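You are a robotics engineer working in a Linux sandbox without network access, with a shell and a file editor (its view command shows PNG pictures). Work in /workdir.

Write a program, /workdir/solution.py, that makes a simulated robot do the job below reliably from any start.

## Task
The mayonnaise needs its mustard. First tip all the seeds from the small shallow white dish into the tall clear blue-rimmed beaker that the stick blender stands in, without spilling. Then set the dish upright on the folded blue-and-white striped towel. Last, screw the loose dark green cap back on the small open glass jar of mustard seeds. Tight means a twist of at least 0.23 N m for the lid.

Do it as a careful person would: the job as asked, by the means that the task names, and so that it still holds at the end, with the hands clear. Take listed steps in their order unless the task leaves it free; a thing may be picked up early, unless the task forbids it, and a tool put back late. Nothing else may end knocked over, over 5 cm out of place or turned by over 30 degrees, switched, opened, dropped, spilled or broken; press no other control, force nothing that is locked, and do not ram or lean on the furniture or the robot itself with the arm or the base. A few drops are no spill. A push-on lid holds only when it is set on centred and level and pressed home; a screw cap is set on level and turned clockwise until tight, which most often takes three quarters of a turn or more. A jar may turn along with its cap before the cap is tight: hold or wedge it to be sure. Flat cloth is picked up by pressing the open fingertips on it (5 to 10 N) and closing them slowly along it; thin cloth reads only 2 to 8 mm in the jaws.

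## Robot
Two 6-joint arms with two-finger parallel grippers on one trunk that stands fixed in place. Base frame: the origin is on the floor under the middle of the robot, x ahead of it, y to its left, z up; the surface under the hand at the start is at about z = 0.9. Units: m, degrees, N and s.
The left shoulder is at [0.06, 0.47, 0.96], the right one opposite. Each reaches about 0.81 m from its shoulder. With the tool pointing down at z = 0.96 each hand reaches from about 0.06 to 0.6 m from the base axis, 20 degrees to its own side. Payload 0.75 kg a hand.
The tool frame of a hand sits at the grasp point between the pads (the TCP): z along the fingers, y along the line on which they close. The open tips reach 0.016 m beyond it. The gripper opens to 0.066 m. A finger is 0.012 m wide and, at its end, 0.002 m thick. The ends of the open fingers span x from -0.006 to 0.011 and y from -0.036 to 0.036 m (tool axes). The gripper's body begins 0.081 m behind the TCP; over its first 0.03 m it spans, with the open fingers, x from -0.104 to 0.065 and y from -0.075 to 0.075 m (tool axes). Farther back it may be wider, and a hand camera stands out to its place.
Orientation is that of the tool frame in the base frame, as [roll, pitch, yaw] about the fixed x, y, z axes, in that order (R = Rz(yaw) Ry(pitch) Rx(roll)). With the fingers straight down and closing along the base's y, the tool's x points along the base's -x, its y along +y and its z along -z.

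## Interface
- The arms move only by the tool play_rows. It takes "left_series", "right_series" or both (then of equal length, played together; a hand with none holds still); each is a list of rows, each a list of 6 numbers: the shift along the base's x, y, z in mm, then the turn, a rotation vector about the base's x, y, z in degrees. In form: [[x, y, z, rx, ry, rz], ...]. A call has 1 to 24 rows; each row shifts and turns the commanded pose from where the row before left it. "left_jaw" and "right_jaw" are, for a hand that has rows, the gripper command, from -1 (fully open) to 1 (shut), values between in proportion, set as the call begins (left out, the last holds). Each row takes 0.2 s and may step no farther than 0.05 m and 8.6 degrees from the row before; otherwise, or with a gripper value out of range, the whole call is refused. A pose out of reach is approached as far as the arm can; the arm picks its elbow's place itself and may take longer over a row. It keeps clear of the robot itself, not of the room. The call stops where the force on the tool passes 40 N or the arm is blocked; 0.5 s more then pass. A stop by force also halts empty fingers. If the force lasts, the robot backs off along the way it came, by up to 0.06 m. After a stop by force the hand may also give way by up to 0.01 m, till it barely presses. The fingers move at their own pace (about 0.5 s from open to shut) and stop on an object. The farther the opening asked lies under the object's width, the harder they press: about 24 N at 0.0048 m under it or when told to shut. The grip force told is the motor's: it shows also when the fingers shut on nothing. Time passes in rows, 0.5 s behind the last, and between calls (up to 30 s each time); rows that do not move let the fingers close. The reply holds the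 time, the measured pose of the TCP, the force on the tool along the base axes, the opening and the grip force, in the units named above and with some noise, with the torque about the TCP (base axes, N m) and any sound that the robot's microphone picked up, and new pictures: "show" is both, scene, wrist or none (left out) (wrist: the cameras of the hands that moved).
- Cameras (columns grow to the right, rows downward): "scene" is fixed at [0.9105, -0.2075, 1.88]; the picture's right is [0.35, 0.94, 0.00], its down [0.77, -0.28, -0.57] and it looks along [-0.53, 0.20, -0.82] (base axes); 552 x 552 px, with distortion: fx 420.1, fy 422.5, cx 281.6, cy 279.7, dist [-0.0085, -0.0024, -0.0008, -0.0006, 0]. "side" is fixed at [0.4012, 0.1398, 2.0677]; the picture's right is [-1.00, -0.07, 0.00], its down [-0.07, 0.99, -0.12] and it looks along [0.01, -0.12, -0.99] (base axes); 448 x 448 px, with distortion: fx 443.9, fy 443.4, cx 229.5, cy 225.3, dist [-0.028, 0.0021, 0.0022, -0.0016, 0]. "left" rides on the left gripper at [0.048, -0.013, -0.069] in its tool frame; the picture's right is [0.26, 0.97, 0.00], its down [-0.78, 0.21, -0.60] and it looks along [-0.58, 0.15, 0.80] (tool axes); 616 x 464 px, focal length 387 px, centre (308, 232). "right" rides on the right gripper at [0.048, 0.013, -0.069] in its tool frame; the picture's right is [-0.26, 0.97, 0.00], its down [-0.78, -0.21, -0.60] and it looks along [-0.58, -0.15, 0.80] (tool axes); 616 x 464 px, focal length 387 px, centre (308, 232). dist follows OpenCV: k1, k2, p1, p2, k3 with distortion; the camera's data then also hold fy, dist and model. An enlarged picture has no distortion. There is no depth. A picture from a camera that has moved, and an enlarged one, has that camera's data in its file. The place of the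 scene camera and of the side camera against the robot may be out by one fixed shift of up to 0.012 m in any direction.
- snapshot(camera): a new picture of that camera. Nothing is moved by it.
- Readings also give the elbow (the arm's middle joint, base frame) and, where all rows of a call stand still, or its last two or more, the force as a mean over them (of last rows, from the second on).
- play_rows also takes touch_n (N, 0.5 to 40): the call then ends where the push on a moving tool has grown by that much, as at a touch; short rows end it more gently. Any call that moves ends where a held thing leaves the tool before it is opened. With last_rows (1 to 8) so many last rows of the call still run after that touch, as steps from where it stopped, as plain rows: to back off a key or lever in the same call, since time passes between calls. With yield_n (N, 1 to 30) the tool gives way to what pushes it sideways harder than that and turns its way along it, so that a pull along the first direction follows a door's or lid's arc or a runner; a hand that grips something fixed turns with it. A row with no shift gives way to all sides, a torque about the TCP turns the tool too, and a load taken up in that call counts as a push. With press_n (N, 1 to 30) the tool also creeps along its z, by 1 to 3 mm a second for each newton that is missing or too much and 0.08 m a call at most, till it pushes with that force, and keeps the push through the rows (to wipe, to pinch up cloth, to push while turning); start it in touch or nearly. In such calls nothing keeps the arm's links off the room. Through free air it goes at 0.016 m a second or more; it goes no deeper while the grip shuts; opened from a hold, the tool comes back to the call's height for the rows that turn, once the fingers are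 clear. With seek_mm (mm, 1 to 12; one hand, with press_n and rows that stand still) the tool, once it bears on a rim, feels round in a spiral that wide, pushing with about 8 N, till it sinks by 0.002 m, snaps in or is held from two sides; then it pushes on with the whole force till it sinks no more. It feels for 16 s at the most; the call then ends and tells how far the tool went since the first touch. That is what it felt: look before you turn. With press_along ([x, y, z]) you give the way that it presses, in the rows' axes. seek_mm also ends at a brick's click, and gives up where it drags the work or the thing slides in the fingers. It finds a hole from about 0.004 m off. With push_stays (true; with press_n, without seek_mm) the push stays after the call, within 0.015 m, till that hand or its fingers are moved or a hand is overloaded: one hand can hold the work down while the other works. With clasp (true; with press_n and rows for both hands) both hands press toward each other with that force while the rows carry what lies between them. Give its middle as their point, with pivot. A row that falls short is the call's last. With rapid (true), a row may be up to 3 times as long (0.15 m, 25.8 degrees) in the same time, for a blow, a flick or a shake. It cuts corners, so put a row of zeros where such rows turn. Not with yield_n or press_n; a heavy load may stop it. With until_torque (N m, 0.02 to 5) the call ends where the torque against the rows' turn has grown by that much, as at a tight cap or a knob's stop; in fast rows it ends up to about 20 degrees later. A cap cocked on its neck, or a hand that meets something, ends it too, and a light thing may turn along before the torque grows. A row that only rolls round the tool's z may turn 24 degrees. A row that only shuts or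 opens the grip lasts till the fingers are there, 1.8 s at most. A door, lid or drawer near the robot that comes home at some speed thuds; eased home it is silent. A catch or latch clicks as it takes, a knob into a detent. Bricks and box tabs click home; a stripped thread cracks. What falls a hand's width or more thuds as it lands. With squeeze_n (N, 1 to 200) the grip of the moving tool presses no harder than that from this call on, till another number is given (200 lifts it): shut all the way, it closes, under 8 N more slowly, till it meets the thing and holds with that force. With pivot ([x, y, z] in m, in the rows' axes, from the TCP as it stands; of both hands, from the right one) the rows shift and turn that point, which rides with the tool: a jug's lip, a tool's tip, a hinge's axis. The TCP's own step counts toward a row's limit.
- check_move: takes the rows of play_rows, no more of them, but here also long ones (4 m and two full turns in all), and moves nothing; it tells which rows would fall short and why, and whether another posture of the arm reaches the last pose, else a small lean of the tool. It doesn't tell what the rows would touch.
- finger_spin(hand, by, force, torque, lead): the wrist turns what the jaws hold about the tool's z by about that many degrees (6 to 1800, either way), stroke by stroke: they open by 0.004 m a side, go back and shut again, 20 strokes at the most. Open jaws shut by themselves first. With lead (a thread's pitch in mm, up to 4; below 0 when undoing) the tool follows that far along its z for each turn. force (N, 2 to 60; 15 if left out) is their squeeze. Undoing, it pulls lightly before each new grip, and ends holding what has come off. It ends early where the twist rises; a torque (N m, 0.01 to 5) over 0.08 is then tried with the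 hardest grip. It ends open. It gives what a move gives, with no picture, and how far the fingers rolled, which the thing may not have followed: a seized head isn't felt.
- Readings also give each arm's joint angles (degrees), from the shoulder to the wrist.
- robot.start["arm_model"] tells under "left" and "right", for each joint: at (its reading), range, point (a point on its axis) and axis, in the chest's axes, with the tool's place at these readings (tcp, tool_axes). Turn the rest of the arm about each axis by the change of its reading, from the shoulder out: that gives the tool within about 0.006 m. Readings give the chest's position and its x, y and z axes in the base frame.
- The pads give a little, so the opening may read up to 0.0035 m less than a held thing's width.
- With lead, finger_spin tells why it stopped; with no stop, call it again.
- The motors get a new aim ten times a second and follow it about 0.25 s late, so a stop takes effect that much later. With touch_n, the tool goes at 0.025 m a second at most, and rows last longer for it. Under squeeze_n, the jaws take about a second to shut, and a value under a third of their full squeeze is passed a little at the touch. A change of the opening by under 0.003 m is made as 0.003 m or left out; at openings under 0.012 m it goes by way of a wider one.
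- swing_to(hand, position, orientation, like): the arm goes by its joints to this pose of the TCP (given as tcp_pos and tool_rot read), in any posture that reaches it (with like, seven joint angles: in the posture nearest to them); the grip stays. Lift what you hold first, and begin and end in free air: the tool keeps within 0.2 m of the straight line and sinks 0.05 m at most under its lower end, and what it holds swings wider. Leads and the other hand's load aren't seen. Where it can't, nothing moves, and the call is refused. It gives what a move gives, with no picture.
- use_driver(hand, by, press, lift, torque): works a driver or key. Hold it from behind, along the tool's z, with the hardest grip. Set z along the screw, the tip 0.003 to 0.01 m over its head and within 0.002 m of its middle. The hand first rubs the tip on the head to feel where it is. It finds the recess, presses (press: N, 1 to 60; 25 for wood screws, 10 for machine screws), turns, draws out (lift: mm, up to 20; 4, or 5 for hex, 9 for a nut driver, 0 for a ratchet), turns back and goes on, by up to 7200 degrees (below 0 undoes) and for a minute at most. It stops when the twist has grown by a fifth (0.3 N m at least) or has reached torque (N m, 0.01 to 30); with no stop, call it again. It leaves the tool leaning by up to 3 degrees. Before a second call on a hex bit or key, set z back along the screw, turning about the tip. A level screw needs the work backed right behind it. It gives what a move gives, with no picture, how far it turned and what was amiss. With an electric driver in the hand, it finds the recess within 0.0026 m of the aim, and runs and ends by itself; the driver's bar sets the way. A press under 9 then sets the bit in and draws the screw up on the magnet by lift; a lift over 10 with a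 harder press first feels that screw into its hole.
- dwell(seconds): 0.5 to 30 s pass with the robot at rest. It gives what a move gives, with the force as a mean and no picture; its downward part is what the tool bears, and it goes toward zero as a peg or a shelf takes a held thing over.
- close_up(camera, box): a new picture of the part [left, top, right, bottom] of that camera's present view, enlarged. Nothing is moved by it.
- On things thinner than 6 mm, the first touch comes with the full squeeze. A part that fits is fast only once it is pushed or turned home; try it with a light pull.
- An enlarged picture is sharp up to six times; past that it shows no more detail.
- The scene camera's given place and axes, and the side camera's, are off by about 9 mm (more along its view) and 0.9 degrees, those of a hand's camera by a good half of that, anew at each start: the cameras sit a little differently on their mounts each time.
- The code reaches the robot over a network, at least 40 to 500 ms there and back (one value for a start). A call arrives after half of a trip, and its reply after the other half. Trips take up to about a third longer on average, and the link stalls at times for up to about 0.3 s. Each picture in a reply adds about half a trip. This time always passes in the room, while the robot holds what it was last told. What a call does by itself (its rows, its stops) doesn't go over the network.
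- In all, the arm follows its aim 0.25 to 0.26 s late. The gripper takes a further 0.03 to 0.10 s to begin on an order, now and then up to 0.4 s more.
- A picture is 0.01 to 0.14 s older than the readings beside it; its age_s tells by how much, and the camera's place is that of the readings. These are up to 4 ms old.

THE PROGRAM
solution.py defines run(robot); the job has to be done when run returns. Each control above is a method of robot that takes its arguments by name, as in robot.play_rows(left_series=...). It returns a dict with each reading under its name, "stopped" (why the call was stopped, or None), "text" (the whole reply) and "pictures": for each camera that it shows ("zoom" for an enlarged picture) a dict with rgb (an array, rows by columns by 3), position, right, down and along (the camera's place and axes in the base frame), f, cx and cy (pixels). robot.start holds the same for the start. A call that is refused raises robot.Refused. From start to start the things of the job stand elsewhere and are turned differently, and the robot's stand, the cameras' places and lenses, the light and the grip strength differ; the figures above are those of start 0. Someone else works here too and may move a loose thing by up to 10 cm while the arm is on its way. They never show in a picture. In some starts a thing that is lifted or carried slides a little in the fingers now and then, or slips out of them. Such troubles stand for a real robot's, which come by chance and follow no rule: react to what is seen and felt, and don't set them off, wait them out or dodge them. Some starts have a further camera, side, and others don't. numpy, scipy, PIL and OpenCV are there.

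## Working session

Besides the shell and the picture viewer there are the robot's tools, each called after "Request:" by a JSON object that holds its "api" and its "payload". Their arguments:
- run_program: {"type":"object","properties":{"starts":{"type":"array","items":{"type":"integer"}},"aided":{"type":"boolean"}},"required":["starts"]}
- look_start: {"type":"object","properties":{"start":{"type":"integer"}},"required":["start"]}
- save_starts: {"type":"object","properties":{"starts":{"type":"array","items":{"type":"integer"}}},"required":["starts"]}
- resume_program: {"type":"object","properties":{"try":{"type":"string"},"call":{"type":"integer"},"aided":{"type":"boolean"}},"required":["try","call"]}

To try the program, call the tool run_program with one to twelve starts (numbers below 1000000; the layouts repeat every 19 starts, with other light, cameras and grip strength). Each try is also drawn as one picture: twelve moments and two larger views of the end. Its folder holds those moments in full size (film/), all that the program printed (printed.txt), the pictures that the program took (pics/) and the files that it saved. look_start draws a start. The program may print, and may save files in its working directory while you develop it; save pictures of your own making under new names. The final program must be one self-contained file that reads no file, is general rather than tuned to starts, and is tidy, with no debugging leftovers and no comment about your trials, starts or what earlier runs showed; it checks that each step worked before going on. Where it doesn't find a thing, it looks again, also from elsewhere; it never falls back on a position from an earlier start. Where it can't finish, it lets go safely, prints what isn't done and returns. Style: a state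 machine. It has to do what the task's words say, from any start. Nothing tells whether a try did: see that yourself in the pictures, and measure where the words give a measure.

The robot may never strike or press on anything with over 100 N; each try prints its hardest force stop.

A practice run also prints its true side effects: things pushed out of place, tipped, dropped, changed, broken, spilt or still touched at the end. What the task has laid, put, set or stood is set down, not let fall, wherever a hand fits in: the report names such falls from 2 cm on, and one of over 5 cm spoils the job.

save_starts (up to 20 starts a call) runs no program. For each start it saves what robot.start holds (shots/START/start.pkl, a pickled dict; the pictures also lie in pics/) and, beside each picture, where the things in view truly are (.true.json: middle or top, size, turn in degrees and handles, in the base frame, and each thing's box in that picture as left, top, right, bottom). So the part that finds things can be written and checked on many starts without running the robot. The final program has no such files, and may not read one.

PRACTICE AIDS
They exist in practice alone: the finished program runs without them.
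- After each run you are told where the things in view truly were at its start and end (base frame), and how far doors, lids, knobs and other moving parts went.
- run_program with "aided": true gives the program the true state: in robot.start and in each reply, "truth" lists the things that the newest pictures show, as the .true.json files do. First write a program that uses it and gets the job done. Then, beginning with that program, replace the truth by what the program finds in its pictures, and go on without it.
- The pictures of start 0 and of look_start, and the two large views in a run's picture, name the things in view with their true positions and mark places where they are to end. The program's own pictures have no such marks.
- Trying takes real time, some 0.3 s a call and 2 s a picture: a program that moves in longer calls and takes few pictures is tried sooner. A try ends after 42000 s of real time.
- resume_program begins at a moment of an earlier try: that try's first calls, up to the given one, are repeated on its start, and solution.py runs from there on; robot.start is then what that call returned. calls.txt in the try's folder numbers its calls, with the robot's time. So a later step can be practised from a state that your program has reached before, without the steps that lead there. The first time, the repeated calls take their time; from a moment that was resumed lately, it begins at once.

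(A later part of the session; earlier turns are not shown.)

View /workdir/dev/m0.jpg

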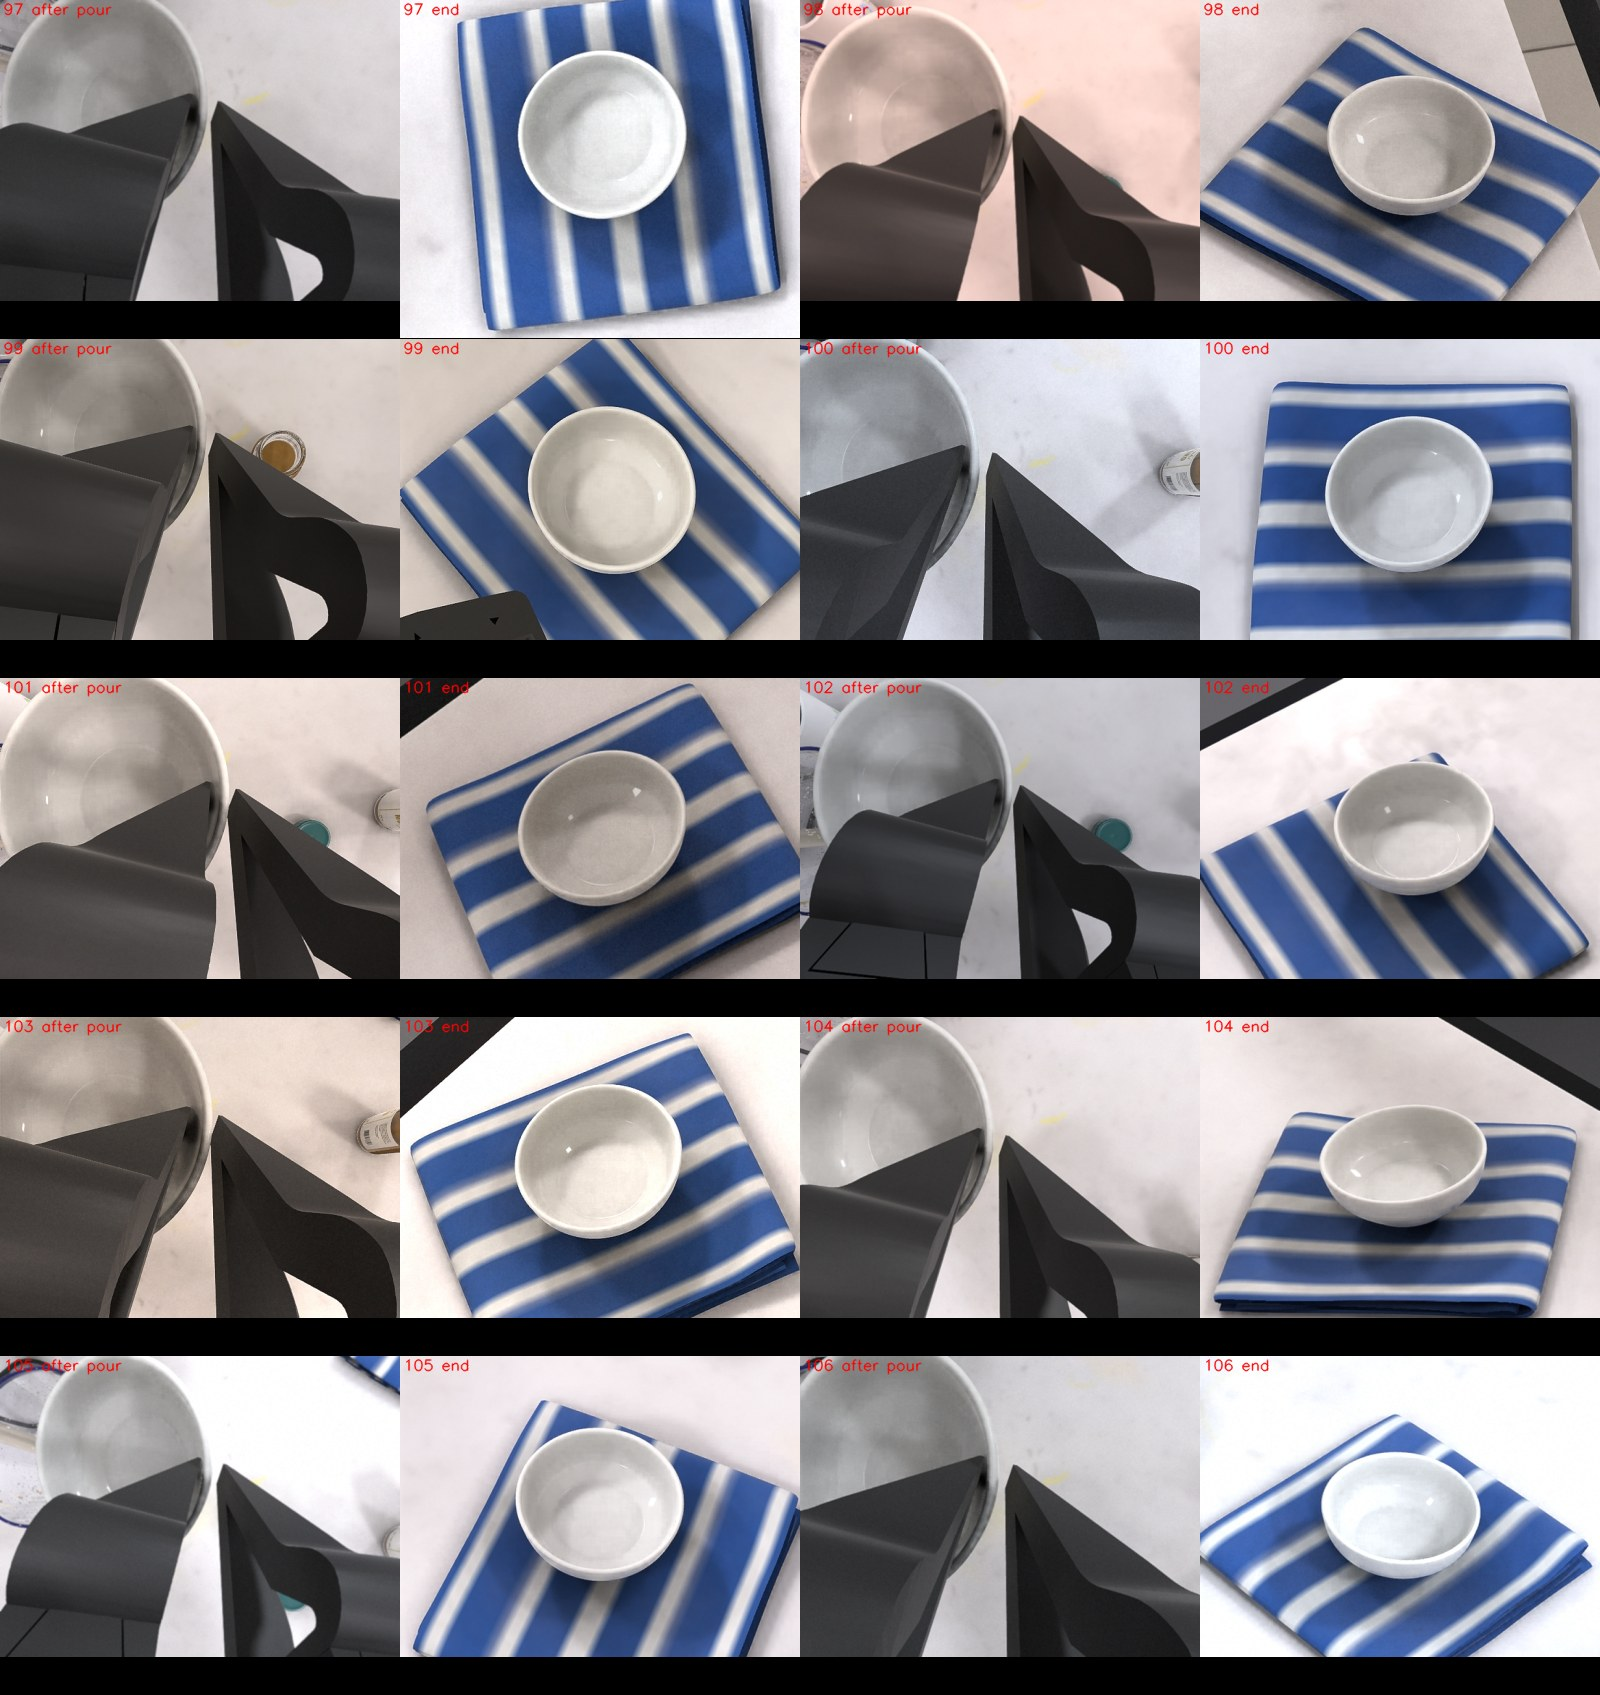

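View /workdir/dev/m1.jpg

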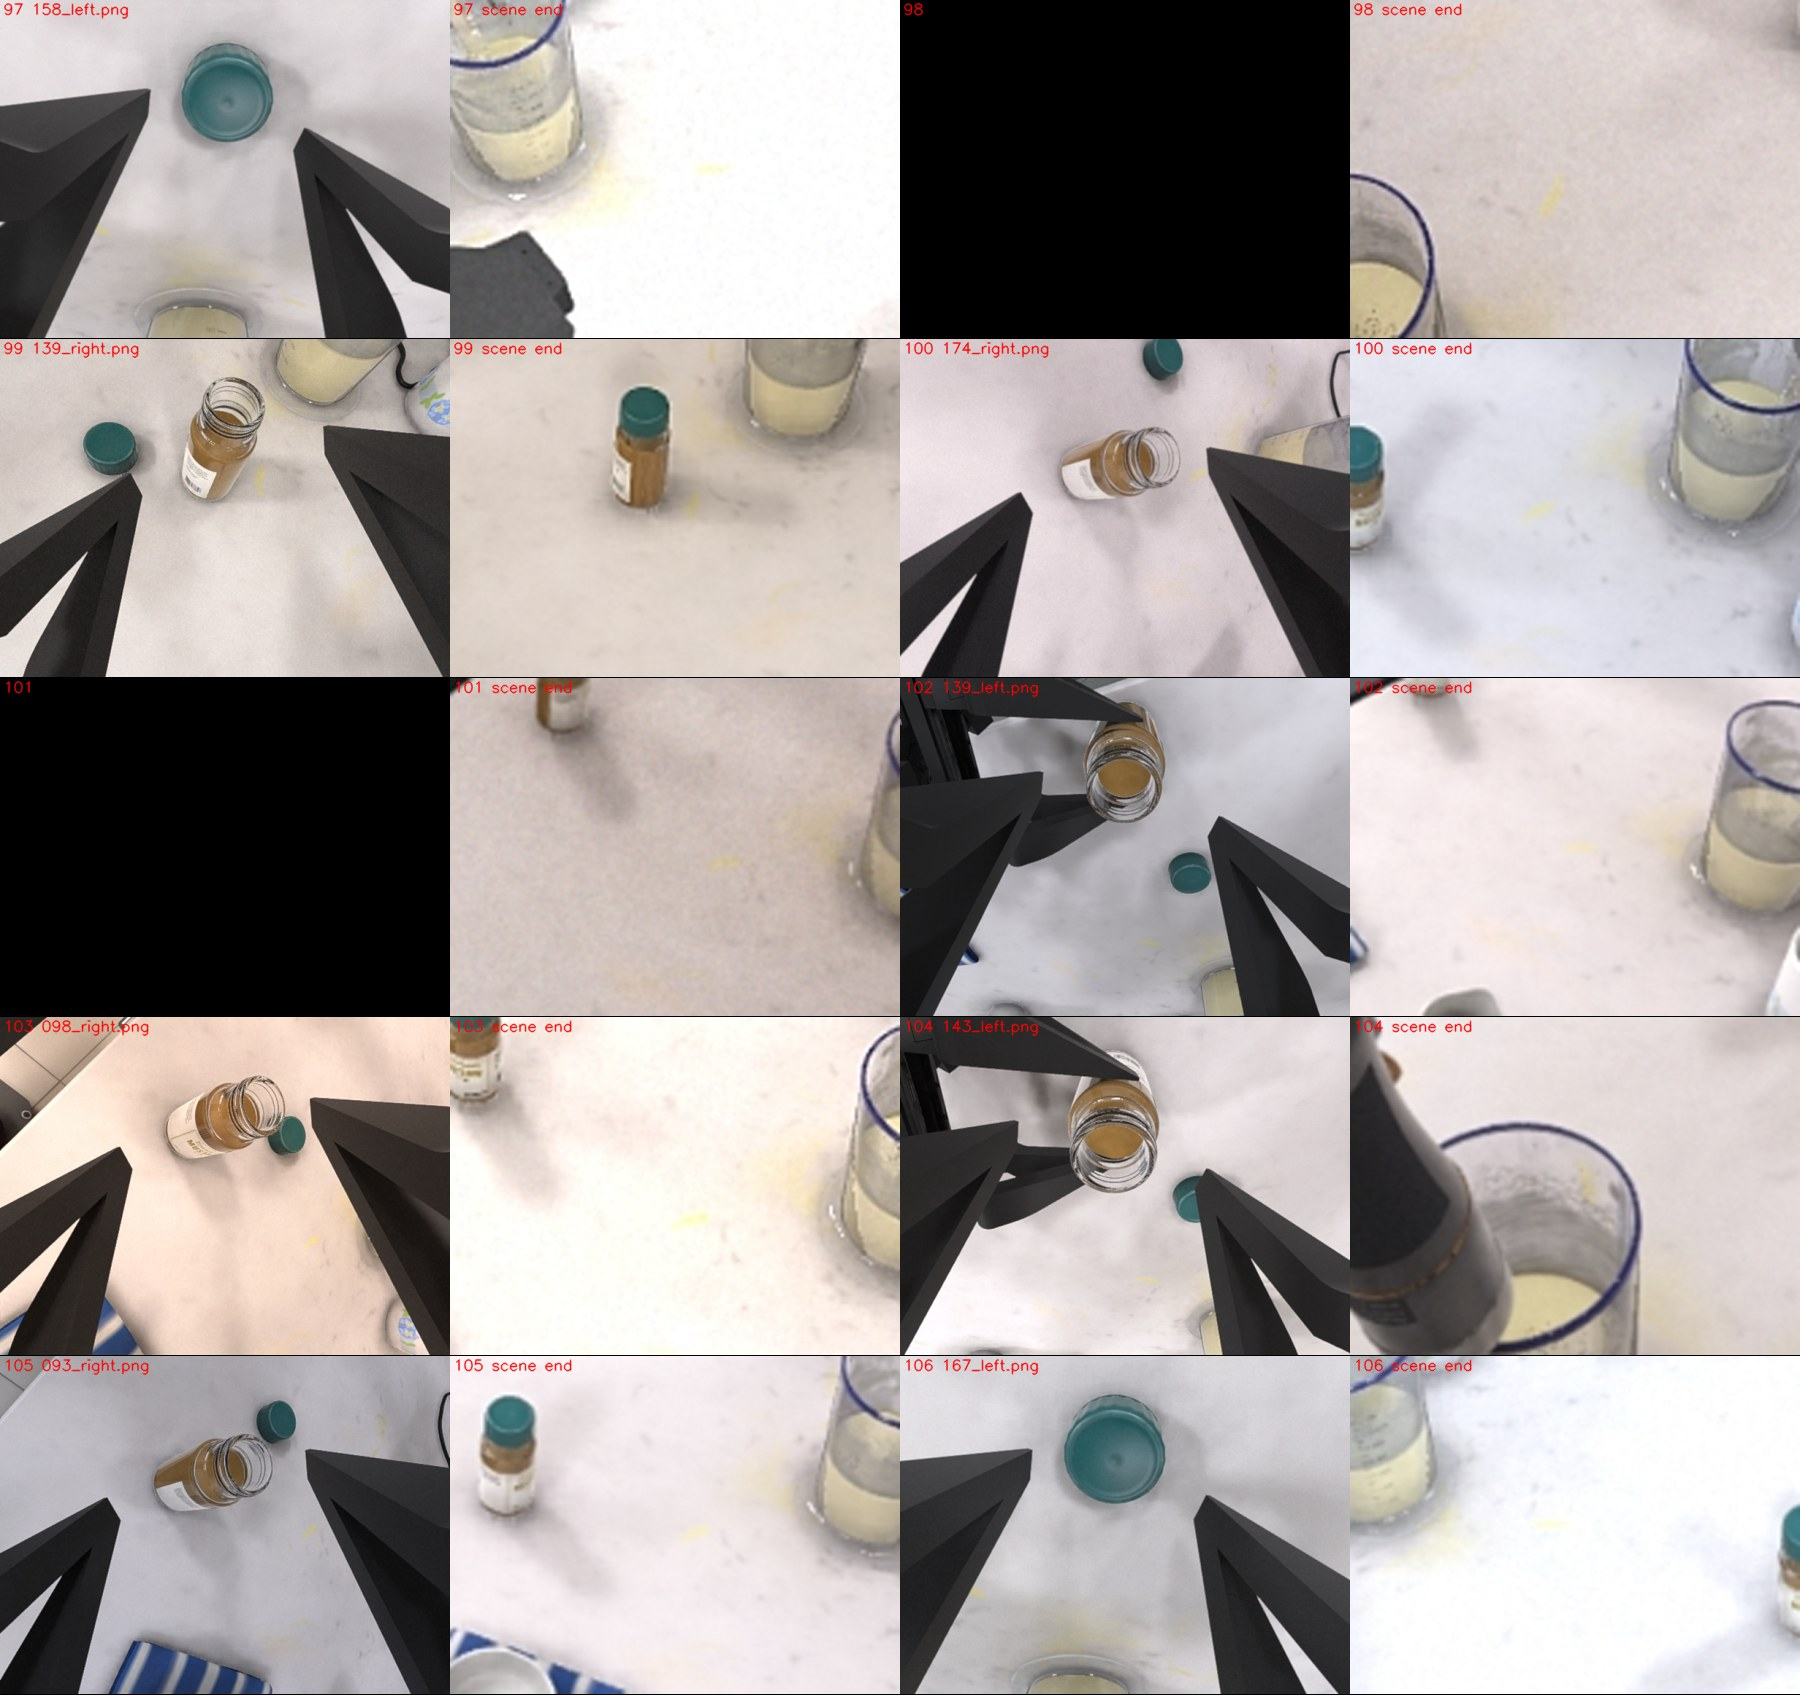

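```bash
cd /workdir && cmp solution.py runs/049_start106/solution.py && echo "same file"; python dev/lint.py; grep -n -i -E "open\(|pickle|truth|debug|todo|imread|imwrite|sleep|earlier run|start [0-9]" solution.py | head; awk 'length>120' solution.py | wc -l
```

```text
same file
unused ['__init__']
undefined set()
2269 lines
0
```

```bash
cd /workdir && ls runs/049_*/pics/000_side.png | wc -l; for d in runs/*/; do [ -f $d/pics/000_scene.png ] && [ ! -f $d/pics/000_side.png ] && echo "no side: $d"; done | head; md5sum solution.py
```

```text
10
00049d54d470237723e9834ba564a30d  solution.py
```

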